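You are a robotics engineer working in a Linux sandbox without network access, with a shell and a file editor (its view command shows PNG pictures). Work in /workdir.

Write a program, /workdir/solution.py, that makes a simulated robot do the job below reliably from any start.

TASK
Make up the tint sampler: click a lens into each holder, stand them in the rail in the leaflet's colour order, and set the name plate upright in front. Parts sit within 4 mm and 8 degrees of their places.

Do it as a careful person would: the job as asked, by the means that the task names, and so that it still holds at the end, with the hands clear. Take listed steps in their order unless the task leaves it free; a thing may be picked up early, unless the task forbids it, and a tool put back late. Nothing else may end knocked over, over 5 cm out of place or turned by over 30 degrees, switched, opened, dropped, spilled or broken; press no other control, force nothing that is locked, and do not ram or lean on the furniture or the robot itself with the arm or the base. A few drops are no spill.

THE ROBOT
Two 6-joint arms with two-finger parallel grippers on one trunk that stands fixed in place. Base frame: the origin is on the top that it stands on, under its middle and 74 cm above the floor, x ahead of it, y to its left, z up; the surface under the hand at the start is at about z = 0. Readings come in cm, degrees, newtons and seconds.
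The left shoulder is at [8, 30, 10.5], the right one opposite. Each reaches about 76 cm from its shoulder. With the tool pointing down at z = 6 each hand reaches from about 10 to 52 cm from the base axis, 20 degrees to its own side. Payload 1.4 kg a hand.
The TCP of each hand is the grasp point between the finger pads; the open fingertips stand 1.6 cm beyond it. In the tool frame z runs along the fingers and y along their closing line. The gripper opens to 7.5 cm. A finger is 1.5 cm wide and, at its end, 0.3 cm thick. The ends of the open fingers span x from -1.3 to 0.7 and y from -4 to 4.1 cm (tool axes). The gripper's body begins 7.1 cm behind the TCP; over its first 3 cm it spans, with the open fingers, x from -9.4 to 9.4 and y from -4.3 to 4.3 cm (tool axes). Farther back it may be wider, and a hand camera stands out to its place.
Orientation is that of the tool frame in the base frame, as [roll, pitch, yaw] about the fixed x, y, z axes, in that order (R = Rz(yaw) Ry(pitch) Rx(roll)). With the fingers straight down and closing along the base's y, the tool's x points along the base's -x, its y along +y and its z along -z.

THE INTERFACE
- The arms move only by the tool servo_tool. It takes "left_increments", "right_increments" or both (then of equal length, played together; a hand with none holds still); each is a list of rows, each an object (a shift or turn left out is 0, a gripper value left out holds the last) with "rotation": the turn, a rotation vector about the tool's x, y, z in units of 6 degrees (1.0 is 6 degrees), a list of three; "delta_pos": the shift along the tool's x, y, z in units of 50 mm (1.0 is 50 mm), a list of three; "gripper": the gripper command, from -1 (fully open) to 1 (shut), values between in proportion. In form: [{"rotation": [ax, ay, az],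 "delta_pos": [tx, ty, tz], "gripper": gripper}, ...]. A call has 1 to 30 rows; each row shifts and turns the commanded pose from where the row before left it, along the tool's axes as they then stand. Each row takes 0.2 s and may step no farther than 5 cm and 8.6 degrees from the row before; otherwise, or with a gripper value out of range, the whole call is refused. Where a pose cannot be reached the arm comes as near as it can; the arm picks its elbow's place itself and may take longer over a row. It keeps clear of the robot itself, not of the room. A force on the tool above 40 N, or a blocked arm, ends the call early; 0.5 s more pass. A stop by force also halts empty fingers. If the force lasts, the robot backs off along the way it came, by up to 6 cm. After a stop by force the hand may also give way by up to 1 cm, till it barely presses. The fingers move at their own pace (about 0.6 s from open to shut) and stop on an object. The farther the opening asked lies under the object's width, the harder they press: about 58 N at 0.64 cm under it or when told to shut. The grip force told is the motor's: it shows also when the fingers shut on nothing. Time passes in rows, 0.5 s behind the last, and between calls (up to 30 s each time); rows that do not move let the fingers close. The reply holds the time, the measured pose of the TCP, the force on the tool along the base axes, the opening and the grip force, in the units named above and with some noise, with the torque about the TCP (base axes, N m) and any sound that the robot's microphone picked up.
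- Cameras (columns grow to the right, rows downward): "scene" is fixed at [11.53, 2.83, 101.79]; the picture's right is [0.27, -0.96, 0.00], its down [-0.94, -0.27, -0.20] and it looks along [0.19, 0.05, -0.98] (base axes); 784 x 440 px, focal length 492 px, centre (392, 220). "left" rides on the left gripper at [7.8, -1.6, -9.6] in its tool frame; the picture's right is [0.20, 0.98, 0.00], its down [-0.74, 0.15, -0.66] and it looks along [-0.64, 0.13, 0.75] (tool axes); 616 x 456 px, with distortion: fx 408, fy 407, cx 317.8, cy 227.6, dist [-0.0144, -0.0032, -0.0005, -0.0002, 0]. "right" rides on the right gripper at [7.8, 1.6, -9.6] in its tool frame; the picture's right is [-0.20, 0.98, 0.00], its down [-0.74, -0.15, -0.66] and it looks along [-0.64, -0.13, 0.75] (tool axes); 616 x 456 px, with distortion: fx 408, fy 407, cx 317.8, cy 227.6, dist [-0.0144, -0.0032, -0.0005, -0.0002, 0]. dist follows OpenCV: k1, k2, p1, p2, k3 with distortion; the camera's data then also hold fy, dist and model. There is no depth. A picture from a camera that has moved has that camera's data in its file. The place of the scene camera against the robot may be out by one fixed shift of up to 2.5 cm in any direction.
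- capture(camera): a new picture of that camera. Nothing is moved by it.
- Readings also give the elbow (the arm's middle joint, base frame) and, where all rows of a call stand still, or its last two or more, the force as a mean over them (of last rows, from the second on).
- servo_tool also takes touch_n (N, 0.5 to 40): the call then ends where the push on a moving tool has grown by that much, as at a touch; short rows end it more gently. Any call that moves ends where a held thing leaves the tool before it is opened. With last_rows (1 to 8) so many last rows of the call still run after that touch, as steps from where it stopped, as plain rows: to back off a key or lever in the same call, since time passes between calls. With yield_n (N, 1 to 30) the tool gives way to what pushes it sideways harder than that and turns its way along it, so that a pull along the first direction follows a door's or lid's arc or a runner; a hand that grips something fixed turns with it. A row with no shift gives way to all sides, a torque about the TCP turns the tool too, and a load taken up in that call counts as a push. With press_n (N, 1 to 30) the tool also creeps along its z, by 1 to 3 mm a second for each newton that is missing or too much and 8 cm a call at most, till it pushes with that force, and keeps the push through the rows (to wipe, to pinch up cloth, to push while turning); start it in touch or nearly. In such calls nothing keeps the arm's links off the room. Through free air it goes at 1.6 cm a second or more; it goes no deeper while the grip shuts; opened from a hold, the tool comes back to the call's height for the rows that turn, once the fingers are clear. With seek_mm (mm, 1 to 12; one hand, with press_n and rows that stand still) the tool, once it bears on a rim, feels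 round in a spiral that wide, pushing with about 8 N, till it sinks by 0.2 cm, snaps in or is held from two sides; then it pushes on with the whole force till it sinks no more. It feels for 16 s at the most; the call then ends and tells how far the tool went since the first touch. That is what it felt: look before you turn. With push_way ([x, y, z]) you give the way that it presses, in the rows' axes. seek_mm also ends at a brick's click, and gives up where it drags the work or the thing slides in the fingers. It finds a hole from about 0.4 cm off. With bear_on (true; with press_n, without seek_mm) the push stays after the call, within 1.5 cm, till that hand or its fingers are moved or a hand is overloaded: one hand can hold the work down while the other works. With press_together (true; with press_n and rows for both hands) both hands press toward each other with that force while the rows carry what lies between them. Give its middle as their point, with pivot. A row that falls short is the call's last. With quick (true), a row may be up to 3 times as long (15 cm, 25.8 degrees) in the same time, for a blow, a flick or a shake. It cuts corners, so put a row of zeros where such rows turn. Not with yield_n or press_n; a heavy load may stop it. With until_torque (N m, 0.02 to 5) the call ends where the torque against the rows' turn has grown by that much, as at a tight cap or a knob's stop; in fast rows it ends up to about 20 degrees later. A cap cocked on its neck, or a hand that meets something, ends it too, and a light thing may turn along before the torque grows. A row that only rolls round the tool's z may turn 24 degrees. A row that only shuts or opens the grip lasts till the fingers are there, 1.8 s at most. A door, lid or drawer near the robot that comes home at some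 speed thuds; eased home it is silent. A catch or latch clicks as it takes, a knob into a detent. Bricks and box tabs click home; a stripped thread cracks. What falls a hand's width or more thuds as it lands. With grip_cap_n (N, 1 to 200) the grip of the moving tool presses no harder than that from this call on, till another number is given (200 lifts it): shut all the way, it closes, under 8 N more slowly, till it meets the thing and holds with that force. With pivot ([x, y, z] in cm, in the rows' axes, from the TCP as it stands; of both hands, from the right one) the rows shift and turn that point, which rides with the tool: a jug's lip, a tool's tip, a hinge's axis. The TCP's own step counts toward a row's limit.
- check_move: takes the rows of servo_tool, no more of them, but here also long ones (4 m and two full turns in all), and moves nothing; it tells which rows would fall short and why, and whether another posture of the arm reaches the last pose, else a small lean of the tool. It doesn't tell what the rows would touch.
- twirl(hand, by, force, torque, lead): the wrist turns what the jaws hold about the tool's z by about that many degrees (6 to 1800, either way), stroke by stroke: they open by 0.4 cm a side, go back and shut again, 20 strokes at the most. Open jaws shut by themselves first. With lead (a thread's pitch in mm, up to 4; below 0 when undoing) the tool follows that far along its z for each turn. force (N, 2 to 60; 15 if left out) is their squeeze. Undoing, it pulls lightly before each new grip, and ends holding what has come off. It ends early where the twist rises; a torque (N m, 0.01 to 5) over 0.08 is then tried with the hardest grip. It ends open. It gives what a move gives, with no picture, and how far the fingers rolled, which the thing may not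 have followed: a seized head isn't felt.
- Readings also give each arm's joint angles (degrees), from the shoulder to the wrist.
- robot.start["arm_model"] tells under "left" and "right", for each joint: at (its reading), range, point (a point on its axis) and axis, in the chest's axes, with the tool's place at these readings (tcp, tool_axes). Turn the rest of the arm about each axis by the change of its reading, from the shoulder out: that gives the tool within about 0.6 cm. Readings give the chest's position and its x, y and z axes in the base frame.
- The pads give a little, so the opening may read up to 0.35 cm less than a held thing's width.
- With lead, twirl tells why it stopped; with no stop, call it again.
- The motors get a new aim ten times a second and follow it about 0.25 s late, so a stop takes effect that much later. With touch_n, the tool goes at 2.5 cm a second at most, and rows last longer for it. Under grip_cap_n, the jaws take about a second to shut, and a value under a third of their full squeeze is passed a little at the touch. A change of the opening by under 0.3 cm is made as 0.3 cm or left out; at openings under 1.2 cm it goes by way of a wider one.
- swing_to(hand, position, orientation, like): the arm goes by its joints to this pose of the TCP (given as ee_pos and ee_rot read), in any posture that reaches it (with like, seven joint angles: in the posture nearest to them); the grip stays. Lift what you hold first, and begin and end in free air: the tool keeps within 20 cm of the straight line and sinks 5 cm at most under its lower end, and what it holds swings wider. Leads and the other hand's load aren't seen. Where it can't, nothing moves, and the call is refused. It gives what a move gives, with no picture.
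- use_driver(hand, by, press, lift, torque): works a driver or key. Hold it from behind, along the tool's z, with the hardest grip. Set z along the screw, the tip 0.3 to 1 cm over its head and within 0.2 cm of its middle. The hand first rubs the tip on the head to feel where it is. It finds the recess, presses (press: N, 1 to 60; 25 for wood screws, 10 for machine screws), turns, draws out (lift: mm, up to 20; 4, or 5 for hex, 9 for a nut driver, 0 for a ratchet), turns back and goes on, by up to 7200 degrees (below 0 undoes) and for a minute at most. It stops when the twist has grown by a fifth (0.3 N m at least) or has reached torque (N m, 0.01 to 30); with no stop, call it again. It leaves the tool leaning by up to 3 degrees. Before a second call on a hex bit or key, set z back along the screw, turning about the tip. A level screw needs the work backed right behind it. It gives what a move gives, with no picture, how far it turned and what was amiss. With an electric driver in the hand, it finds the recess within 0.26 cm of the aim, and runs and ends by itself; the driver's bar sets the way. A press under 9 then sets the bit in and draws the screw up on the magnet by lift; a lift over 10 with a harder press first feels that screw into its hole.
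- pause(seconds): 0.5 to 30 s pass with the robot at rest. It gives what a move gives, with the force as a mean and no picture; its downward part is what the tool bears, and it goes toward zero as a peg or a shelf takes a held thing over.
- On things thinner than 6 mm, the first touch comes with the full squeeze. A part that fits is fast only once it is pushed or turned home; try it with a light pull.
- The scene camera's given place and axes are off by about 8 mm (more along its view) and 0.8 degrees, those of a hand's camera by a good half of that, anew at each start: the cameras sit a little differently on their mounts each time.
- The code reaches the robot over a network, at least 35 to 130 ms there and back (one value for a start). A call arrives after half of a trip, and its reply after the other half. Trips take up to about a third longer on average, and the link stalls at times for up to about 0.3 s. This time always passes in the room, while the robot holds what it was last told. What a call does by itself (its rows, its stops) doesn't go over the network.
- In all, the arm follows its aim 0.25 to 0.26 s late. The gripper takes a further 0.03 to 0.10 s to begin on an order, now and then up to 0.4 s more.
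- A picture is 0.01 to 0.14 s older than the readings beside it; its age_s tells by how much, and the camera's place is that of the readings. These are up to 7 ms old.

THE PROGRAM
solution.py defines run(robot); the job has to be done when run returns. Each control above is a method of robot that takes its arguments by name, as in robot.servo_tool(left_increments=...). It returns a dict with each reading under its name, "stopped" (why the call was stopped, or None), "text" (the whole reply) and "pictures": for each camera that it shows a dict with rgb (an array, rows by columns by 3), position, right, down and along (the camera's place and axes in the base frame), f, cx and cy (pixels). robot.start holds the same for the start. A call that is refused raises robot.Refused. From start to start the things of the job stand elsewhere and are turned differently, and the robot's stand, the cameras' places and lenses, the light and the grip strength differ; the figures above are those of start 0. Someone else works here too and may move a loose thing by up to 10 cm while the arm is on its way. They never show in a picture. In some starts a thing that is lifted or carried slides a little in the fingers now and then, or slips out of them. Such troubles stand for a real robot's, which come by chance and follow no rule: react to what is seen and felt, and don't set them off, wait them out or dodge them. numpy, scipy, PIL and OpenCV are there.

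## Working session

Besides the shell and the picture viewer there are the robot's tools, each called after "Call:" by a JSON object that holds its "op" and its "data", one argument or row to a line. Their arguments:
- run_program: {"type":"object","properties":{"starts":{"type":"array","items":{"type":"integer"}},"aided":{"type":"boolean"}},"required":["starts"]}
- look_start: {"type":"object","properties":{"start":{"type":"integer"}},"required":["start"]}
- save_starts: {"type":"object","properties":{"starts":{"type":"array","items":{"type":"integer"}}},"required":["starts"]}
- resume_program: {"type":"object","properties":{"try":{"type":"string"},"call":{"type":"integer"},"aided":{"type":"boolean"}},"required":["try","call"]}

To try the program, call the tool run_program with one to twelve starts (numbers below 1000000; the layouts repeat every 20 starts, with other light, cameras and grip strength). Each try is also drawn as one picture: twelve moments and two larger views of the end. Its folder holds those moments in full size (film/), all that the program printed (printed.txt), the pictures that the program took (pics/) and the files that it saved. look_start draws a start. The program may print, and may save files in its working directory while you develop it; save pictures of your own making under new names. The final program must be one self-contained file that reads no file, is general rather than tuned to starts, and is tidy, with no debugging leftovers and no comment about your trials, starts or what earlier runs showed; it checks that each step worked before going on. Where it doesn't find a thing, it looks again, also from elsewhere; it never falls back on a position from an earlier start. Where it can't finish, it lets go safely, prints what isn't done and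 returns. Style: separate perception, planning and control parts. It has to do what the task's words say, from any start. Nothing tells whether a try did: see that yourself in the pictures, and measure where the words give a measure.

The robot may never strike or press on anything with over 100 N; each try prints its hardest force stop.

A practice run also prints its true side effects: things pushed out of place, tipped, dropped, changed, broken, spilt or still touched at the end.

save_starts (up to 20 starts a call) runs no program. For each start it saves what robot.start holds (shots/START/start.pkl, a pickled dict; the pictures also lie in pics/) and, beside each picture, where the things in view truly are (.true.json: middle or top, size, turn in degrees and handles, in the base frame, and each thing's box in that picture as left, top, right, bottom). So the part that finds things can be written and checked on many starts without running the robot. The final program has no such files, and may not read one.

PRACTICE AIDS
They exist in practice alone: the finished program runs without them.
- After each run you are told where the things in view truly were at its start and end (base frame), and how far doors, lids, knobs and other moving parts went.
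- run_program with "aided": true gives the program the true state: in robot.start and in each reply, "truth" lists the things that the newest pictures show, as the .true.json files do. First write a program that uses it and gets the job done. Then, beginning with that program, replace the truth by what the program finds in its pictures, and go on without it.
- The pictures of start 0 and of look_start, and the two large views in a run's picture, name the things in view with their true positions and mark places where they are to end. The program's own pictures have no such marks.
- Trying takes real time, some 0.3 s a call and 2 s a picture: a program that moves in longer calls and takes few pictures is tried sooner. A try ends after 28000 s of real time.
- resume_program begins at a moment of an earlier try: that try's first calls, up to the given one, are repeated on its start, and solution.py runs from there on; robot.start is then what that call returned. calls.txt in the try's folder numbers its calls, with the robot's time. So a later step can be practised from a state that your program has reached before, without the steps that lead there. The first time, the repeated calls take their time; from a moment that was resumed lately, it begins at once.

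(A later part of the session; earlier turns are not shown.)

```bash
cd /workdir/dev && cat p3_view.py p35_model.py
```

```text
# ======================================================================================
# Perception: fitting shapes to pictures
# ======================================================================================

EDGE_NOISE_PX = 1.0
EDGE_SPACING_PX = 4.0
LEAST_EDGE_STRENGTH = 3.0
GLARE_WEIGHT = 0.35  # of an edge whose contrast is the wrong way round
MOUNT_SPREAD = np.array([0.8, 0.8, 1.4, 0.6, 0.6, 0.6])


def stated_camera_pose(picture):
    axes = np.array([picture['right'], picture['down'], picture['along']]).T
    return pose(Rotation.from_matrix(axes).as_matrix(), picture['position'])


class View:
    """One picture of a hand camera."""

    def __init__(self, picture):
        self.rgb = np.asarray(picture['rgb'])
        self.height, self.width = self.rgb.shape[:2]
        self.focal = np.array([picture['f'], picture.get('fy', picture['f'])], float)
        self.centre = np.array([picture['cx'], picture['cy']], float)
        self.distortion = np.array(picture.get('dist', np.zeros(5)), float)
        self.smooth = cv2.GaussianBlur(self.rgb.astype(np.float32), (0, 0), 0.6)
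        self.paleness = np.log(self.smooth.min(2) + 15.0)
        self.blocked = np.zeros((self.height, self.width), np.uint8)

    def project(self, points):
        """Pixels of points given in the camera's frame; far outside the picture for points beside it."""
        depth = points[..., 2]
        x, y = (points[..., i] / np.maximum(depth, 1e-3) for i in (0, 1))
        square = np.minimum(x * x + y * y, 2.0)
        k1, k2, p1, p2, k3 = self.distortion
        scale = 1 + square * (k1 + square * (k2 + square * k3))
        xc, yc = np.clip(x, -1.5, 1.5), np.clip(y, -1.5, 1.5)
        bent = np.stack([x * scale + 2 * p1 * xc * yc + p2 * (square + 2 * xc * xc),
                         y * scale + 2 * p2 * xc * yc + p1 * (square + 2 * yc * yc)], -1)
        return np.where(depth[..., None] > 0.5, np.clip(bent, -20, 20), -20.0) * self.focal + self.centre

    def shows(self, pixels, margin=3):
        column, row = np.round(pixels[..., 0]).astype(int), np.round(pixels[..., 1]).astype(int)
        inside = (column >= margin) & (row >= margin) & (column < self.width - margin) & (row < self.height - margin)
        return inside & (self.blocked[np.where(inside, row, 0), np.where(inside, column, 0)] == 0)

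    def block(self, points, margin=4):
        """Hide the convex hull of points in the camera's frame."""
        hull = cv2.convexHull(np.round(self.project(points)).astype(np.int32))
        cv2.fillConvexPoly(self.blocked, hull, 1)
        cv2.polylines(self.blocked, [hull], True, 1, 2 * margin)

    @staticmethod
    def sample(image, pixels):
        grid = np.asarray(pixels, np.float32).reshape(len(pixels), -1, 2)
        values = cv2.remap(image, grid[..., 0], grid[..., 1], cv2.INTER_LINEAR, borderMode=cv2.BORDER_REPLICATE)
        return values.reshape(np.shape(pixels)[:-1] + image.shape[2:])

    def pixels_and_normals(self, points, ways):
        pixels = self.project(points)
        along = unit(self.project(points + 0.01 * ways) - pixels)
        return pixels, np.c_[-along[:, 1], along[:, 0]]

    def find_edges(self, pixels, normals, contrast, reach):
        """How far along each normal the likeliest edge lies, and its strength."""
        steps = np.arange(-reach - 1, reach + 1.01, 0.5)
        line = pixels[:, None] + steps[None, :, None] * normals[:, None]
        sideways = np.c_[normals[:, 1], -normals[:, 0]][:, None]
        profile = np.mean([self.sample(self.smooth, line + side * sideways) for side in (-1.2, 0, 1.2)], axis=0)
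        slope = np.sqrt(((profile[:, 2:] - profile[:, :-2]) ** 2).mean(2))
        palest = profile.min(2)
        slope[(palest[:, 2:] - palest[:, :-2]) * contrast[:, None] < 0] *= GLARE_WEIGHT
        middle = slope[:, 1:-1]
        is_peak = (middle >= slope[:, 2:]) & (middle >= slope[:, :-2])
        nearness = np.exp(-0.5 * (steps[2:-2] / (0.7 * reach)) ** 2)
        merit = is_peak * np.minimum(middle, 16 + 0.2 * middle) * nearness
        best, each = merit.argmax(1), np.arange(len(pixels))
        before, peak, after = slope[each, best], slope[each, best + 1], slope[each, best + 2]
        offset = steps[best + 2] + 0.25 * (before - after) / np.minimum(before - 2 * peak + after, -1e-6)
        found = merit.max(1) > 0
        return np.where(found, offset, 0.0), np.where(found, peak, 0.0)


class Body:
    """A shape at a pose.  Its slack tells how far it may be off along and about its own axes."""

    def __init__(self, shape, frame, slack=(0, 0, 0, 0, 0, 0)):
        self.shape = shape
        self.frame = frame
        self.slack = np.array(slack, float)
        self.seen = 0
        self.support = 0.0


def visible_edges(view, camera, body, bodies):
    """The edge points of a body, in its own frame, that the camera should see."""
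    to_body = inverse(body.frame) @ camera
    points, ways, contrast = body.shape.edges(to_body[:3, 3])
    pixels = view.project(carry(inverse(to_body), points))
    travelled = np.cumsum(np.minimum(np.linalg.norm(np.diff(pixels, axis=0, prepend=-99), axis=1), EDGE_SPACING_PX))
    seen = view.shows(pixels) & (np.diff(travelled // EDGE_SPACING_PX, prepend=-1) > 0)
    points, ways, contrast = points[seen], ways[seen], contrast[seen]
    seen = np.ones(len(points), bool)
    for other in bodies:
        if other is not body and len(points):
            to_other = inverse(other.frame)
            eye, there = carry(to_other, camera[:3, 3]), carry(to_other @ body.frame, points)
            for solid in other.shape.solids:
                seen &= ~solid.hides(eye, there, 0.08)
    return points[seen], ways[seen], contrast[seen]


def outline_merits(view, points, ways, contrast, moved, blur):
    """How well an outline, given in the camera's frame, lies on the picture in each of its moved places."""
    paleness = cv2.GaussianBlur(view.paleness, (0, 0), 0.7 * blur)
    across = 1.2 * blur * view.pixels_and_normals(points, ways)[1]
    pixels = view.project(moved)
    rise = view.sample(paleness, pixels + across) - view.sample(paleness, pixels - across)
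    return (np.clip(np.where(contrast != 0, rise, np.abs(rise) / 2), -0.2, 0.45) * view.shows(pixels)).sum(1)


def coarse_shift(view, camera, bodies, reach, hiders=(), rolls=(0.0,)):
    """The turn of the camera, up to reach pixels, that lays the bodies' outlines best on the picture."""
    lines = []
    for body in bodies:
        points, ways, contrast = visible_edges(view, camera, body, list(bodies) + list(hiders))
        to_camera = inverse(camera) @ body.frame
        lines.append((carry(to_camera, points), ways @ to_camera[:3, :3].T, contrast))
    points, ways, contrast = joined(lines)
    if len(points) < 8:
        return np.zeros(6)
    step = max(1.5, reach / 14)
    grid = np.arange(-reach, reach + 0.1, step) / view.focal[0]
    turns = np.array(list(itertools.product(grid, grid, np.radians(rolls))))
    moved = np.einsum('pi,kij->kpj', points, Rotation.from_rotvec(turns).as_matrix())
    merit = outline_merits(view, points, ways, contrast, moved, step)
    merit *= 1 - 0.15 * (turns[:, :2] ** 2).sum(1) / grid[-1] ** 2
    return np.r_[0, 0, 0, np.degrees(turns[merit.argmax()])]


def coarse_nudge(view, camera, body, reach, hiders=()):
    """The nudge of a body, up to reach along and about its axes, that lays its outline best on the picture."""
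    points, ways, contrast = visible_edges(view, camera, body, hiders)
    if len(points) < 8 or not any(reach):
        return np.zeros(6)
    steps = np.array(list(itertools.product(*[np.linspace(-r, r, 13 if r else 1) for r in reach])))
    to_camera = inverse(camera) @ body.frame
    rotations = Rotation.from_rotvec(steps[:, 3:], degrees=True).as_matrix()
    moved = carry(to_camera, np.einsum('kij,pj->kpi', rotations, points) + steps[:, None, :3])
    merit = outline_merits(view, carry(to_camera, points), ways @ to_camera[:3, :3].T, contrast, moved, 2.0)
    return steps[merit.argmax()]


def fit_bodies(view, camera, certainty, bodies, reaches=(8, 5, 3, 2), hiders=(), start=None):
    """Move the camera and the bodies that have slack until the bodies' edges lie on the picture's.

    certainty is the information matrix of the camera's pose, or None for a camera that is known.
    Returns the camera's pose and the information that the picture gave about it.
    """
    loose = [np.flatnonzero(body.slack) for body in bodies]
    columns = np.cumsum([6] + [len(axes) for axes in loose])
    prior = np.diag(np.concatenate([np.zeros(6)] + [b.slack[axes] ** -2.0 for b, axes in zip(bodies, loose)]))
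    prior[:6, :6] = 1e9 * np.eye(6) if certainty is None else certainty
    expected_camera, expected = camera, [body.frame for body in bodies]
    camera = camera if start is None else start
    gained = np.zeros_like(prior)
    for reach in reaches:
        matches = [match_edges(view, camera, body, list(bodies) + list(hiders), reach) for body in bodies]
        for _ in range(4):
            gained, pull = np.zeros_like(prior), np.zeros(len(prior))
            for i, (body, (points, targets, normals)) in enumerate(zip(bodies, matches)):
                misfit, by_camera, by_body = edge_misfit(view, camera, body, points, targets, normals)
                weight = 1 / (1 + (misfit / (0.3 * reach)) ** 2) ** 2 / EDGE_NOISE_PX ** 2
                where = np.r_[0:6, columns[i]:columns[i + 1]]
                slope = np.c_[by_camera, by_body[:, loose[i]]]
                gained[np.ix_(where, where)] += slope.T @ (weight[:, None] * slope)
                pull[where] += slope.T @ (weight * misfit)
                body.support = np.sum(np.abs(misfit) < 1.0) / max(body.seen, 1)
            drift = np.concatenate([step_between(expected_camera, camera)] + [
                step_between(frame, body.frame)[axes] for frame, body, axes in zip(expected, bodies, loose)])
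            change = -np.linalg.solve(gained + prior, pull + prior @ drift)
            camera = nudged(camera, change[:6])
            for i, body in enumerate(bodies):
                step = np.zeros(6)
                step[loose[i]] = change[columns[i]:columns[i + 1]]
                body.frame = nudged(body.frame, step)
    rest = (gained + prior)[6:, 6:]
    return camera, gained[:6, :6] - gained[:6, 6:] @ np.linalg.solve(rest, gained[6:, :6])


def fitted_anew(view, camera, body, slack, search, hiders=()):
    """A copy of a body that is fitted after a coarse search, up to so far along and about its axes."""
    hiders = [hider for hider in hiders if hider is not body]
    trial = Body(body.shape, nudged(body.frame, coarse_nudge(view, camera, body, search, hiders)), slack)
    for reaches in ((8, 5, 3), (2,)):
        fit_bodies(view, camera, None, [trial], reaches, hiders)
    return trial


def match_edges(view, camera, body, bodies, reach):
    points, ways, contrast = visible_edges(view, camera, body, bodies)
    body.seen = len(points)
    if not len(points):
        return points, np.zeros((0, 2)), np.zeros((0, 2))
    to_camera = inverse(camera) @ body.frame
    pixels, normals = view.pixels_and_normals(carry(to_camera, points), ways @ to_camera[:3, :3].T)
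    offset, strength = view.find_edges(pixels, normals, contrast, reach)
    targets = pixels + offset[:, None] * normals
    found = (strength > LEAST_EDGE_STRENGTH) & view.shows(targets)
    return points[found], targets[found], normals[found]


def edge_misfit(view, camera, body, points, targets, normals):
    """Distances in pixels from the edges found, and their slopes by a nudge of the camera and of the body."""
    to_camera = inverse(camera) @ body.frame
    seen = carry(to_camera, points)
    misfit = ((view.project(seen) - targets) * normals).sum(1)
    scaled = normals * view.focal / seen[:, 2:]
    slope = np.c_[scaled, -(scaled * seen[:, :2]).sum(1) / seen[:, 2]]
    own_slope = slope @ to_camera[:3, :3]
    by_camera = -np.c_[slope, np.radians(np.cross(seen, slope))]
    return misfit, by_camera, np.c_[own_slope, np.radians(np.cross(points, own_slope))]


def block_fingers(view, mount, gap):
    fingers, to_camera = FingersShape(gap), inverse(mount)
    for side in (1, -1):
        view.block(carry(to_camera, fingers.corners(side)[:5]))
        upper = np.r_[FINGER_OUTLINE[[0, 4, 5]], [[0.6, 0.0, -1.42]], FINGER_ROOT]
        view.block(carry(to_camera, fingers.corners(side, upper)))
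    view.block(carry(to_camera, box_corners((-3.0, 1.5), (-4.3, 4.3), (-8.0, -7.0))))


def fit_mount(pictures, stated):
    """The camera's true pose on the tool, from pictures of the fingers at known openings, and how well it fits."""
    views = [View(dict(picture, rgb=np.dstack([np.max(picture['rgb'], 2)] * 3))) for picture, _ in pictures]
    fingers = [Body(FingersShape(gap), np.eye(4)) for _, gap in pictures]
    across = np.linspace(-1.8, 1.8, 23)
    shifts = np.array(list(itertools.product(across, across, np.linspace(-2.5, 2.5, 11))))
    merit = np.zeros(len(shifts))
    for view, body in zip(views, fingers):
        points, ways, contrast = (column[::3] for column in visible_edges(view, stated, body, []))
        points = carry(inverse(stated), points)
        merit += outline_merits(view, points, ways @ stated[:3, :3], contrast, points - shifts[:, None], 4.0)

    def misfits(step):
        edges = [edge_misfit(view, nudged(stated, step), body, *match)[0]
                 for view, body, match in zip(views, fingers, matches)]
        return np.concatenate(edges + [step / MOUNT_SPREAD])

    step = np.r_[shifts[merit.argmax()], 0, 0, 0]
    for reach in (9, 6, 4, 3, 2, 2):
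        matches = [match_edges(view, nudged(stated, step), body, [], reach) for view, body in zip(views, fingers)]
        step = least_squares(misfits, step, loss='cauchy', f_scale=0.3 * reach).x
    return nudged(stated, step), np.sum(np.abs(misfits(step)[:-6]) < 1) / sum(body.seen for body in fingers)


# ======================================================================================
# Perception: where the arms truly are
# ======================================================================================

class Chain:
    """An arm's kinematics as its motors read them."""

    def __init__(self, start, side):
        model = start['arm_model'][side]
        chest = pose(np.array(start['chest axes']).T, start['chest position'])
        self.moving = [i for i, (low, high) in enumerate(model['range']) if high > low]
        self.home = np.array(model['at'])[self.moving]
        self.limits = np.array(model['range'])[self.moving]
        self.points = carry(chest, np.array(model['point'])[self.moving])
        self.axes = unit(np.array(model['axis'])[self.moving] @ chest[:3, :3].T)
        self.tool = chest @ pose(Rotation.from_matrix(np.array(model['tool_axes']).T).as_matrix(), model['tcp'])
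        self.shoulder = self.points[0] * [1, 1, 0]

    def forward(self, joints):
        """The tool's pose, and each joint's axis and a point on it."""
        link, axes, points = np.eye(4), [], []
        for point, axis, angle in zip(self.points, self.axes, joints - self.home):
            axes.append(link[:3, :3] @ axis)
            points.append(carry(link, point))
            rotation = turn(axis * angle)
            link = link @ pose(rotation, point - rotation @ point)
        return link @ self.tool, np.array(axes), np.array(points)

    def tool_and_slopes(self, joints):
        """The tool's pose, and its nudge for a degree of each joint."""
        tool, axes, points = self.forward(joints)
        return tool, nudges_by_turns(tool, axes, points)

    def weight_torques(self, joints):
        """Roughly what the arm's own weight asks of each joint, in N m."""
        tool, axes, points = self.forward(joints)
        masses = ((2, (points[1] + points[2]) / 2, 1.2), (3, (points[2] + points[3]) / 2, 1.0),
                  (4, points[4], 0.5), (6, carry(tool, (1.0, 0.0, -9.0)), 0.9))
        torques = np.zeros(6)
        for bearers, place, kg in masses:
            lever = place - points[:bearers]
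            torques[:bearers] += 0.0981 * kg * (axes[:bearers, 1] * lever[:, 0] - axes[:bearers, 0] * lever[:, 1])
        return torques

    def margin(self, joints):
        return float(np.minimum(joints - self.limits[:, 0], self.limits[:, 1] - joints).min())


def nudges_by_turns(frame, axes, points):
    """The nudge of a frame (one column each) for a turn of one degree about each axis."""
    shifts = np.radians(np.cross(axes, frame[:3, 3] - points))
    return np.r_[(shifts @ frame[:3, :3]).T, (axes @ frame[:3, :3]).T]


def passed_on(offset):
    """The matrix that turns a frame's nudge into that of a frame fixed to it at this offset."""
    slides = np.r_[offset[:3, :3].T, np.zeros((3, 3))]
    return np.c_[slides, nudges_by_turns(offset, np.eye(3), np.zeros((3, 3)))]


def solve_joints(tool_and_slopes, target, joints):
    """Joint angles that put the tool at the target, or None."""
    weights = np.array([1, 1, 1, 0.35, 0.35, 0.35])
    for _ in range(30):
        tool, slopes = tool_and_slopes(joints)
        error = step_between(tool, target) * weights
        if np.abs(error).max() < 0.002:
            return joints
        slopes = slopes * weights[:, None]
        change = np.linalg.solve(slopes.T @ slopes + 1e-4 * np.eye(6), slopes.T @ error)
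        joints = joints + change * min(1.0, 25 / np.abs(change).max())
    return None


class TrueArm:
    """A Kalman estimate, fed by the hand's camera, of how the arm differs from its readings."""

    OFFSET, SAG, BACKLASH, LOCAL, BASE, TOOL = (slice(i, i + 6) for i in range(0, 36, 6))
    LOCAL_SPREAD = np.array([0.06, 0.06, 0.06, 0.12, 0.12, 0.1])
    LOCAL_RANGE = 40.0
    PLAY = 0.17
    GIVE = np.array([0.0, 0.1, 0.05, 0.5, 0.5, 0.0])  # degrees a N m
    PICTURE_NOISE = np.array([0.015, 0.015, 0.02, 0.05, 0.05, 0.05])

    def __init__(self, chain, mount):
        self.chain = chain
        self.mount = mount
        self.joints = chain.home
        self.foot = pose(place=chain.shoulder)
        self.play = np.zeros(6)
        self.state = np.zeros(36)
        self.state[self.SAG] = self.GIVE
        self.state[self.BACKLASH] = (-0.16, -0.03, -0.01, -0.05, -0.08, -0.05)
        spread = np.r_[[1.5, 1.5, 2.0, 2.5, 2.5, 2.0], [0.01, 0.15, 0.2, 0.6, 0.6, 0.3], [0.04] * 6,
                       self.LOCAL_SPREAD, [1.2, 1.2, 1.0, 0.7, 1.0, 1.0], [0.15, 0.15, 0.15, 0.4, 0.4, 0.4]]
        self.covariance = np.diag(spread ** 2)
        self.correct(chain.tool @ mount, np.diag(np.array([1.0, 1.0, 0.8, 5.0, 5.0, 5.0]) ** -2.0))

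    def refer_to(self, frame):
        """From now on give all poses in this frame, whose place is known only roughly."""
        self.foot = inverse(frame) @ self.foot
        self.covariance[self.BASE, self.BASE] += np.diag([2.0, 2.0, 0.0, 0.0, 0.0, 3.0]) ** 2

    def follow(self, joints):
        """Take note that the motors have turned to these angles."""
        moved = joints - self.joints
        self.play = np.clip(self.play + moved / self.PLAY, -1, 1)
        self.joints = joints
        keep = np.ones(len(self.state))
        keep[self.LOCAL] = np.exp(-np.linalg.norm(moved) / self.LOCAL_RANGE)
        self.state *= keep
        self.covariance *= np.outer(keep, keep)
        self.covariance[self.LOCAL, self.LOCAL] += np.diag((1 - keep[self.LOCAL] ** 2) * self.LOCAL_SPREAD ** 2)

    def motor_angles(self, joints):
        """The motors' angles for these joint angles, once the gears' play is taken up."""
        way = np.clip((joints - self.joints) / 0.02 + self.play, -1, 1)
        return joints - self.state[self.BACKLASH] * (way - self.play)

    def tool_and_slopes(self, joints):
        state = self.state
        true_joints = (joints + state[self.OFFSET] + state[self.LOCAL] + state[self.BACKLASH] * self.play
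                       + state[self.SAG] * self.chain.weight_torques(joints))
        tool, slopes = self.chain.tool_and_slopes(true_joints)
        on_foot = shifted(tool, -self.chain.shoulder)
        return nudged(nudged(self.foot, state[self.BASE]) @ on_foot, state[self.TOOL]), slopes

    def tool(self):
        return self.tool_and_slopes(self.joints)[0]

    def camera(self):
        return self.tool() @ self.mount

    def camera_slopes(self):
        tool, by_joints = self.tool_and_slopes(self.joints)
        by_base = passed_on(inverse(self.foot) @ tool)
        return passed_on(self.mount) @ np.c_[by_joints, by_joints * self.chain.weight_torques(self.joints),
                                             by_joints * self.play, by_joints, by_base, np.eye(6)]

    def camera_covariance(self):
        slopes = self.camera_slopes()
        return slopes @ self.covariance @ slopes.T + np.diag(self.PICTURE_NOISE ** 2)

    def correct(self, camera, information):
        """Learn from a measured pose of the camera."""
        noise = np.linalg.inv(information + 1e-4 * np.eye(6)) + np.diag(self.PICTURE_NOISE ** 2)
        surprise = step_between(self.camera(), camera)
        self.covariance *= np.clip(surprise @ np.linalg.solve(self.camera_covariance() + noise, surprise) / 30, 1, 4)
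        before = self.state.copy()
        for _ in range(3):
            slopes = self.camera_slopes()
            gain = self.covariance @ slopes.T @ np.linalg.inv(slopes @ self.covariance @ slopes.T + noise)
            self.state = before + gain @ (step_between(self.camera(), camera) + slopes @ (self.state - before))
        rest = np.eye(len(before)) - gain @ slopes
        self.covariance = rest @ self.covariance @ rest.T + gain @ noise @ gain.T
```

```bash
cd /workdir/dev && cat p4_find.py
```

```text
# ======================================================================================
# Perception: finding things
# ======================================================================================

CHART_CELL = 0.2
CHART_AREA = ((-34.0, 12.0), (-50.0, 50.0))
FIRM_HOLD = (0.03, 0.02, 0.015, 0.3, 0.2, 0.3)
LOOSE_HOLD = (0.4, 0.02, 0.4, 0.5, 6.0, 0.5)
NO_SEARCH = (0, 0, 0, 0, 0, 0)
LYING_SLACK = (0.1, 0.1, 0.0, 0.0, 0.0, 1.0)
LEANING_SLACK = np.array([0.1, 0.1, 0.1, 2.0, 2.0, 1.0])
STAND_SLACK = (0.05, 0.05, 0.0, 0.0, 0.0, 0.1)
TOUCHED_STAND_SLACK = (0.2, 0.1, 0.0, 0.0, 0.0, 0.6)
JUST_OVER_RING = 3.5
DEEPER_ON_BOARD = 1.4
SAME_TINT = 0.45


class Sighting:
    """A picture, and the true pose of the camera that took it."""

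    def __init__(self, view, camera):
        self.view, self.camera = view, camera

    def read(self, image, points):
        """An image's values where these points are seen; NaN where they are not."""
        pixels = self.view.project(carry(inverse(self.camera), points))
        values = self.view.sample(image, pixels)
        values[~self.view.shows(pixels)] = np.nan
        return values


def level_grid(xs, ys, z):
    return np.stack(np.meshgrid(xs, ys, [z], indexing='ij'), -1)[:, :, 0]


def rough_stand_pose(sightings):
    """Where a pale board with a wooden stand on it, on a wooden table, matches the pictures best."""
    grid = level_grid(np.arange(0.0, 75.0), np.arange(-75.0, 75.0), BOARD_TOP + 0.5)
    neutral = np.zeros(grid.shape[:2])
    for sighting in sightings:
        colour = sighting.read(cv2.GaussianBlur(sighting.view.smooth, (0, 0), 3), grid) + 5
        near = np.linalg.norm(grid - sighting.camera[:3, 3], axis=-1) < 45
        neutral += near * np.nan_to_num(np.clip((colour[..., 2] / colour[..., 0] - 0.68) / 0.15, -1, 1))
    offsets = level_grid(np.arange(-45.0, 46.0), np.arange(-55.0, 56.0), 0.0)
    best = (-np.inf, None)
    for yaw in range(-24, 25, 3):
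        x, y = np.moveaxis(offsets @ turn(Z * yaw), -1, 0)[:2]
        on_board = (np.abs(x + STAND_BEHIND_BOARD_MIDDLE) < BOARD_HALF[0]) & (np.abs(y) < BOARD_HALF[1])
        at_stand = (x > -BASE_HALF[0]) & (np.abs(y) < BASE_HALF[1])
        may_be_leaflet = x > BOARD_HALF[0] - STAND_BEHIND_BOARD_MIDDLE + 3
        weight = 1.0 * (on_board & ~at_stand) + 0.5 * may_be_leaflet
        merit = cv2.filter2D(neutral, -1, weight, borderType=cv2.BORDER_CONSTANT)
        row, column = np.unravel_index(merit.argmax(), merit.shape)
        best = max(best, (merit.max(), flat_pose(*grid[row, column, :2], 0.0, yaw)), key=lambda option: option[0])
    return best[1]


def likely_poses(sighting, shape, z, count):
    """The level poses at this height where the shape's probes show the most contrast, best first."""
    xs, ys = (np.arange(low, high, CHART_CELL) for low, high in CHART_AREA)
    grid = level_grid(xs, ys, z + shape.probes[0, 0, 2])
    chart = sighting.read(cv2.GaussianBlur(sighting.view.paleness, (0, 0), 1.5), grid)
    seen = np.isfinite(chart)
    if not seen.any():
        return []
    part = np.ix_(seen.any(1), seen.any(0))
    grid, chart = grid[part], chart[part]
    rim = int(np.abs(shape.probes).max() / CHART_CELL) + 8
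    padded = np.pad(chart, rim, constant_values=np.nan)
    merit, best_yaw = np.zeros(chart.shape), np.zeros(chart.shape)
    for yaw in shape.yaws:
        total = np.zeros(chart.shape, np.float32)
        for pair in np.round(shape.probes @ turn(Z * yaw).T / CHART_CELL).astype(int) + rim:
            dark, pale = (padded[i:i + chart.shape[0], j:j + chart.shape[1]] for i, j, _ in pair)
            rise = np.clip(pale - dark, -0.5, 0.5)
            np.add(total, rise, out=total, where=np.isfinite(rise))
        best_yaw[total > merit] = yaw
        merit = np.maximum(merit, total)
    merit = cv2.GaussianBlur(merit, (0, 0), 1.0) / len(shape.probes)
    peaks = np.argwhere((merit == ndimage.maximum_filter(merit, 15)) & (merit > 0.12))
    peaks = sorted(map(tuple, peaks), key=lambda peak: -merit[peak])[:count]
    return [flat_pose(*grid[peak][:2], z, best_yaw[peak]) for peak in peaks]


class Thing(Body):
    """A loose thing.  Its kind tells how many there are, and at which heights they may lie."""

    least_seen = 25
    searches = [(0.6, 0.6, 0, 0, 0, 6)]

    def __init__(self, shape, frame):
        super().__init__(shape, frame, LYING_SLACK)
        self.tints = []
        self.slot = None
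        self.placed = False
        self.lost = False
        self.troubles = self.troubles_when_taken = 0

    @property
    def tint(self):
        return np.median(self.tints, axis=0)

    def share_in(self, sighting):
        """How much of the thing lies in the free part of a picture."""
        return np.isfinite(sighting.read(sighting.view.paleness, carry(self.frame, self.shape.probes[:, 0]))).mean()

    def stands_out(self, sighting):
        dark, pale = sighting.read(sighting.view.paleness, carry(self.frame, self.shape.probes)).T
        return np.sum(pale - dark > 0.08) > 0.75 * np.isfinite(pale - dark).sum()

    def is_confirmed(self):
        """Whether the latest look showed it where it is believed to be."""
        return not self.lost and self.seen >= 15 and self.support >= 0.5

    def found_as(self, body):
        self.shape, self.frame, self.slack = body.shape, body.frame, body.slack
        self.seen, self.support = body.seen, body.support
        self.lost = self.placed = False

    def looks(self):
        """The shapes that it may have when it is found again."""
        return [self.shape]

    def middle(self):
        return carry(self.frame, self.shape.probes[:, 0].mean(0))


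class Lens(Thing):
    name, count, bare = 'lens', SLOTS, LensShape()
    heights = (PEDESTAL_TOP + LENS_THICKNESS / 2, BOARD_TOP + LENS_THICKNESS / 2)
    leaning_heights, leaning_search = (1.5, 1.9, 2.3, 2.8), (0.8, 0.8, 0, 0, 0, 0)
    sure_support = 0.85


class Holder(Thing):
    name, count, bare, filled = 'holder', SLOTS, HolderShape(False), HolderShape(True)
    heights = (BOARD_TOP,)
    leaning_heights, leaning_search = (1.7, 2.6, 3.5, 4.5), (1.0, 1.0, 0, 0, 0, 15)
    sure_support = 0.82
    slack_in_slot, search_in_slot, support_in_slot = (0.15, 0.05, 0.1, 0.0, 1.5, 1.0), (2.4, 0, 0.6, 0, 0, 4), 0.7
    seated = (0.3, 0.5, 0.7, 6.0, 6.0, 6.0)
    lens, clicked = None, False


class Plate(Thing):
    name, count, bare, free = 'name plate', 1, PlateShape(True), PlateShape(False)
    heights = (BOARD_TOP,)
    sure_support, least_seen = 0.85, 80
    searches = [(1.2, 1.4, 0, 0, 0, 6), (2.0, 0.3, 0, 0, 0, 0)]
    slack_in_slot, search_in_slot, support_in_slot = (0.1, 0.05, 0.1, 1.5, 1.0, 1.0), (1.5, 0, 0.9, 0, 7, 0), 0.8
    seated = (0.3, 0.3, 0.25, 6.0, 2.5, 3.0)

    def looks(self):
        return [self.bare, self.free]


def things_in(sighting, kind, shape, known):
    """The things of a kind and shape that a picture shows clearly, other than the known bodies."""
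    found = []
    for z in kind.heights:
        for frame in likely_poses(sighting, shape, z, kind.count + 2):
            thing = kind(shape, frame)
            if thing.share_in(sighting) < 0.8 or any(is_same_place(thing, other) for other in known):
                continue
            for search in kind.searches:
                thing.found_as(fitted_anew(sighting.view, sighting.camera, thing, LYING_SLACK, search, known))
            if thing.seen >= kind.least_seen and thing.support > kind.sure_support and thing.stands_out(sighting):
                found.append(thing)
    distinct = []
    for thing in sorted(found, key=lambda thing: -thing.support):
        if not any(is_same_place(thing, other) for other in distinct):
            distinct.append(thing)
    return distinct


def at_rest(shape, level, bodies):
    """The pose in which a thing comes to rest on the board and the bodies, when it sinks from a level pose."""
    places, balance = carry(level, shape.underside), carry(level, shape.balance)
    heights = np.max([np.full(len(places), BOARD_TOP)] + [
        solid.tops(body.frame, places) for body in bodies for solid in body.shape.solids], axis=0)
    offsets = (places - balance) * [1, 1, 0] + Z
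    *slope, balance[2] = linprog(Z, -offsets, -heights, bounds=(None, None)).x
    rotation = turn(tilt_of(pose(np.c_[X, Y, unit(Z - [*slope, 0])]))) @ level[:3, :3]
    return pose(rotation, balance - rotation @ shape.balance)


def leaning_fits(sighting, thing, known):
    """The poses, near where a thing was lost, in which a picture shows it lying on the known bodies; best first."""
    kind, fits = type(thing), []
    for z in kind.leaning_heights:
        for level in likely_poses(sighting, thing.shape, z, kind.count + 2):
            if np.linalg.norm((level - thing.frame)[:2, 3]) < 10:
                trial = kind(thing.shape, level)
                for search in (kind.leaning_search, NO_SEARCH):
                    level = flat_pose(*trial.frame[:2, 3], z, yaw_of(trial.frame))
                    trial.frame = at_rest(thing.shape, level, known)
                    trial.found_as(fitted_anew(sighting.view, sighting.camera, trial, 3 * LEANING_SLACK, search, known))
                fits.append(trial)
    return sorted(fits, key=lambda fit: -fit.support)


def is_same_place(thing, other):
    comparable = type(thing) is type(other) or (isinstance(thing, Lens) and isinstance(other, Holder))
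    return comparable and np.linalg.norm((thing.frame - other.frame)[:2, 3]) < 3.0


def fit_landmarks(view, camera, bodies):
    """The camera's pose that fits these bodies best, from a rough one."""
    certainty = np.diag(np.array([2.0, 2.0, 1.5, 4.0, 4.0, 4.0]) ** -2.0)
    fits = []
    for shift in (np.zeros(3), X, -X, Y, -Y):
        start = shifted(camera, 1.5 * shift)
        start = nudged(start, coarse_shift(view, start, bodies, 60, rolls=(-4, -2, 0, 2, 4)))
        fitted, information = fit_bodies(view, camera, certainty, bodies, (20, 14, 12, 9, 6, 4, 3, 2), start=start)
        seen = sum(body.seen for body in bodies)
        fits.append((sum(body.seen * body.support for body in bodies) / max(seen, 1), seen, fitted, information))
    return max(fits, key=lambda fit: fit[0])


def fit_camera(view, expected, covariance, bodies, hiders):
    """The camera's pose by the known bodies, and the information about it; None if they do not fit the picture."""
    fits = []
    for search, rolls, reaches in ((0, (), (8, 5, 3, 2)), (20, (-1, 0, 1), (8, 5, 3, 2)),
                                   (60, (-4, -2, 0, 2, 4), (14, 12, 9, 6, 4, 3, 2))):
        trials = [Body(body.shape, body.frame, body.slack) for body in bodies]
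        start = nudged(expected, coarse_shift(view, expected, trials, search, hiders, rolls)) if search else None
        certainty = np.linalg.inv((9 + search) * covariance)
        camera, information = fit_bodies(view, expected, certainty, trials, reaches, hiders, start)
        seen = np.array([body.seen for body in trials])
        fitting = seen * [body.support for body in trials]
        gone = np.argmax((seen - fitting) * [body.slack.any() and body.support < 0.4 for body in trials])
        kept = (np.arange(len(trials)) != gone) | (gone == 0)
        support = fitting.sum() / max(1, seen.sum())
        if fitting[kept].sum() > max(12, 0.65 * seen[kept].sum()):
            fits.append((support - 0.02 * np.sqrt(search / 2), camera, information))
            if support > 0.8:
                break
    return max(fits, key=lambda fit: fit[0])[1:] if fits else None


def tint_of(sighting, thing):
    """How much red, green and blue a lens, loose or in a holder, takes out of the board's white."""
    radii = (1.5, 1.65, 1.8) if isinstance(thing, Lens) else (0.4, 0.8, 1.2)
    height = 0.0 if isinstance(thing, Lens) else RING_LEDGE
    inside, around = (sighting.read(sighting.view.smooth, carry(thing.frame, points)) for points in (
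        np.concatenate([circle(radius, 16)[0] + Z * height for radius in radii]), circle(4.0, 48)[0]))
    around = around[np.isfinite(around[:, 0])]
    palest = around[around.min(1) >= np.percentile(around.min(1), 60)]
    tint = np.log(np.median(palest, axis=0) + 5) - np.log(np.nanmedian(inside, axis=0) + 5)
    return tint if thing.frame[2, 3] > PEDESTAL_TOP else tint / DEEPER_ON_BOARD


def tint_distance(first, second):
    """How unlike two tints are; the hue counts for more than the depth."""
    difference = first - second
    return np.linalg.norm(difference - 0.6 * difference.mean(-1, keepdims=True), axis=-1)


def tint_mismatch(known, seen):
    """How far a tint is from a known one, which may look a little deeper or paler."""
    return tint_distance(seen, np.outer(np.linspace(0.75, 1.3, 12), known)).min()


def shows_lens(tint, lens):
    return tint_mismatch(lens.tint, tint) < min(SAME_TINT, tint_distance(tint, 0.0))


def fit_load(view, mount, load):
    """How a held thing sits in the fingers: as it did, unless the picture shows that it has slid."""
    fits = [Body(load.shape, load.frame, FIRM_HOLD)]
    fit_bodies(view, mount, None, fits, (3, 2))
    for search in (NO_SEARCH, (1.0, 0, 0.8, 0, 15, 0)):
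        if fits[-1].support <= 0.85:
            fits.append(fitted_anew(view, mount, load, LOOSE_HOLD, search))
    return fits[np.argmax([fit.support - 0.08 * rank for rank, fit in enumerate(fits)])]


# ======================================================================================
# Perception: what is known about the bench
# ======================================================================================

class Bench:
    """The stand, the loose things and their props, kept up to date by every look."""

    def __init__(self):
        self.board = Body(BoardShape(), np.eye(4))
        self.stand = Body(StandShape(), np.eye(4), STAND_SLACK)
        self.things = []
        self.props = []
        self.held = None

    def all(self, kind):
        return [thing for thing in self.things if isinstance(thing, kind)]

    def resting(self):
        return [thing for thing in self.things if thing is not self.held and not thing.lost]

    def bodies(self):
        return [self.stand] + self.resting() + self.props

    def obstacles(self):
        """All that the arms keep clear of.  A lost thing may be standing in its slot."""
        goals = [(thing, self.goal_of(thing)) for thing in self.things if thing.lost]
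        return self.bodies() + [Body(thing.shape, goal) for thing, goal in goals if goal is not None]

    def missing(self, kind):
        """How many things of a kind have not been seen yet."""
        inside_holders = sum(holder.lens is not None for holder in self.all(Holder)) if kind is Lens else 0
        return kind.count - len(self.all(kind)) - inside_holders

    def goal_of(self, thing):
        """Where a thing has to end, or None while it is not ready for that."""
        if isinstance(thing, Plate):
            return self.stand.frame @ PLATE_PLACE
        is_ready = isinstance(thing, Holder) and thing.clicked
        return self.stand.frame @ slot_place(thing.lens.slot) if is_ready else None

    def is_home(self, thing):
        turns = (0, 180) if isinstance(thing, Plate) else (0,)
        return thing.placed and not thing.lost and any(
            (np.abs(step_between(self.goal_of(thing) @ flat_pose(0, 0, 0, yaw), thing.frame)) < thing.seated).all()
            for yaw in turns)

    def take(self, thing):
        """Note that a thing is held.  The plate leaves its rest behind."""
        if thing.shape is Plate.bare:
            self.props.append(Body(PropShape(thing.shape.rest), thing.frame))
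            thing.shape = Plate.free
        self.held, thing.placed, thing.troubles_when_taken = thing, False, thing.troubles

    def fill(self, holder, lens):
        self.things.remove(lens)
        lens.lost = False
        holder.lens, holder.shape, holder.tints = lens, Holder.filled, [lens.tint]

    def empty(self, holder):
        holder.lens.lost = True
        self.things.append(holder.lens)
        holder.lens, holder.shape, holder.tints, holder.clicked = None, Holder.bare, [np.zeros(3)], False

    def first_look(self, arm):
        """Tie an arm's estimate to the stand.  False if the picture does not show the stand clearly."""
        landmarks = [self.board, Body(self.stand.shape, self.stand.frame)]
        support, seen, camera, information = fit_landmarks(arm.view(), arm.true.camera(), landmarks)
        spread = np.sqrt(np.diag(np.linalg.inv(information + 1e-4 * np.eye(6))))
        if support < 0.78 or seen < 120 or spread[:3].max() > 0.25:
            return False
        arm.true.correct(camera, information)
        return True

    def look(self, arm):
        """Take a picture, learn from it where the arm and the things are, and note what has gone."""
        view = arm.view()
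        if arm.load is not None:
            self.watch_load(arm, view)
        landmarks = [self.board, self.stand] + self.resting()
        fit = fit_camera(view, arm.true.camera(), arm.true.camera_covariance(), landmarks, self.props)
        arm.astray = fit is None
        if arm.astray:
            return None
        arm.true.correct(*fit)
        sighting = Sighting(view, arm.true.camera())
        self.track_stand(sighting)
        self.track_things(sighting)
        self.search(sighting)
        return sighting

    def watch_load(self, arm, view):
        """Measure how the held thing sits in the fingers, then hide it from the rest of the look.

        A lens just over a dark ring has no clear outline, and is not measured there.
        """
        if not isinstance(self.held, Lens) or (arm.tool() @ arm.load.frame)[2, 3] > JUST_OVER_RING:
            load = fit_load(view, arm.true.mount, arm.load)
            arm.load.support = load.support
            if load.support > 0.5:
                arm.load.frame = load.frame
        for solid in arm.load.shape.solids:
            view.block(carry(inverse(arm.true.mount) @ arm.load.frame, solid.corners))

    def track_stand(self, sighting):
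        """The stand is not fixed to the board.  Follow it, together with what stands in it."""
        view, camera, stand, hiders = sighting.view, sighting.camera, self.stand, self.resting() + self.props
        before = stand.frame
        fit_bodies(view, camera, None, [stand], (6, 3, 2), hiders)
        if stand.seen >= 80 and stand.support < 0.7:
            shoved = fitted_anew(view, camera, stand, TOUCHED_STAND_SLACK, (1.0, 0.5, 0, 0, 0, 2.5), hiders)
            if shoved.support > stand.support + 0.15:
                stand.frame, stand.support = shoved.frame, shoved.support
        if stand.seen < 60 or stand.support < 0.6:
            stand.frame = before
        elif stand.support > 0.75:
            stand.slack = np.array(STAND_SLACK)
        for thing in self.things:
            if thing.placed:
                thing.frame = stand.frame @ inverse(before) @ thing.frame

    def note_touch(self):
        self.stand.slack = np.array(TOUCHED_STAND_SLACK)

    def track_things(self, sighting):
        things = self.resting()
        frames = [thing.frame for thing in things]
        fit_bodies(sighting.view, sighting.camera, None, things, (6, 3, 2), [self.stand] + self.props)
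        for thing, frame in zip(things, frames):
            if thing.shape is Plate.bare and thing.seen >= thing.least_seen and thing.support < thing.sure_support:
                slid = fitted_anew(sighting.view, sighting.camera, thing, thing.slack, thing.searches[-1], self.bodies())
                if slid.support > max(thing.sure_support, thing.support + 0.05):
                    thing.found_as(slid)
            if not thing.is_confirmed():
                thing.frame = frame
                thing.lost = thing.support < 0.35 and thing.seen >= 25 and thing.share_in(sighting) > 0.6
            elif thing.placed and thing.seen * thing.support < 35:
                thing.frame = frame
            elif isinstance(thing, Lens) and thing.share_in(sighting) > 0.9:
                thing.tints.append(tint_of(sighting, thing))

    def search(self, sighting):
        """Take in the lost things, and those not seen before, that a picture shows."""
        for thing in [thing for thing in self.things if thing.lost]:
            if isinstance(thing, Lens):
                self.search_holders(sighting, thing)
            elif self.goal_of(thing) is not None:
                self.search_slot(sighting, thing)
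        for kind in (Holder, Lens, Plate):
            lost = [shape for thing in self.all(kind) if thing.lost for shape in thing.looks()]
            for shape in dict.fromkeys(lost + [kind.bare] * self.missing(kind)):
                for thing in things_in(sighting, kind, shape, self.bodies()):
                    if kind is not Plate:
                        thing.tints.append(tint_of(sighting, thing))
                    if not self.recognise(thing) and self.missing(kind):
                        self.admit(thing)

    def search_holders(self, sighting, lens):
        """A lens that has slipped may have fallen into a ring."""
        for holder in self.all(Holder):
            if holder.lens is None and holder.is_confirmed() and holder.share_in(sighting) > 0.9 \
                    and shows_lens(tint_of(sighting, holder), lens):
                return self.fill(holder, lens)

    def search_slot(self, sighting, thing):
        """Take in a holder or plate if it stands in its slot.  The plate has to be seen whole and from its face."""
        home, slack = Thing(thing.looks()[-1], self.goal_of(thing)), np.array(thing.slack_in_slot)
        facing = abs(unit(carry(inverse(home.frame), sighting.camera[:3, 3]))[1])
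        if isinstance(thing, Plate) and (facing < 0.35 or home.share_in(sighting) < 0.9):
            return
        for search in (NO_SEARCH, thing.search_in_slot):
            trial = fitted_anew(sighting.view, sighting.camera, home, 3 * slack, search, self.bodies())
            if trial.seen >= 40 and trial.support > thing.support_in_slot:
                thing.found_as(trial)
                thing.slack, thing.placed = slack, True
                return

    def recognise(self, found):
        """Give a lost thing the place of this one, if it looks the same."""
        def unlikeness(thing):
            return tint_mismatch(thing.tint, found.tint) if thing.tints else 0.0

        lost = [thing for thing in self.all(type(found)) if thing.lost and unlikeness(thing) < SAME_TINT]
        if lost:
            thing = min(lost, key=lambda thing: 30 * unlikeness(thing) + np.linalg.norm(thing.middle() - found.middle()))
            thing.found_as(found)
        return bool(lost)

    def admit(self, thing):
        """Take in a new thing, and the pedestal that a lens comes on."""
        self.things.append(thing)
        if isinstance(thing, Lens) and thing.frame[2, 3] > PEDESTAL_TOP:
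            self.props.append(Body(PropShape(disc(PEDESTAL_RADIUS, BOARD_TOP, PEDESTAL_TOP)), flat_pose(*thing.frame[:2, 3], 0.0)))
```

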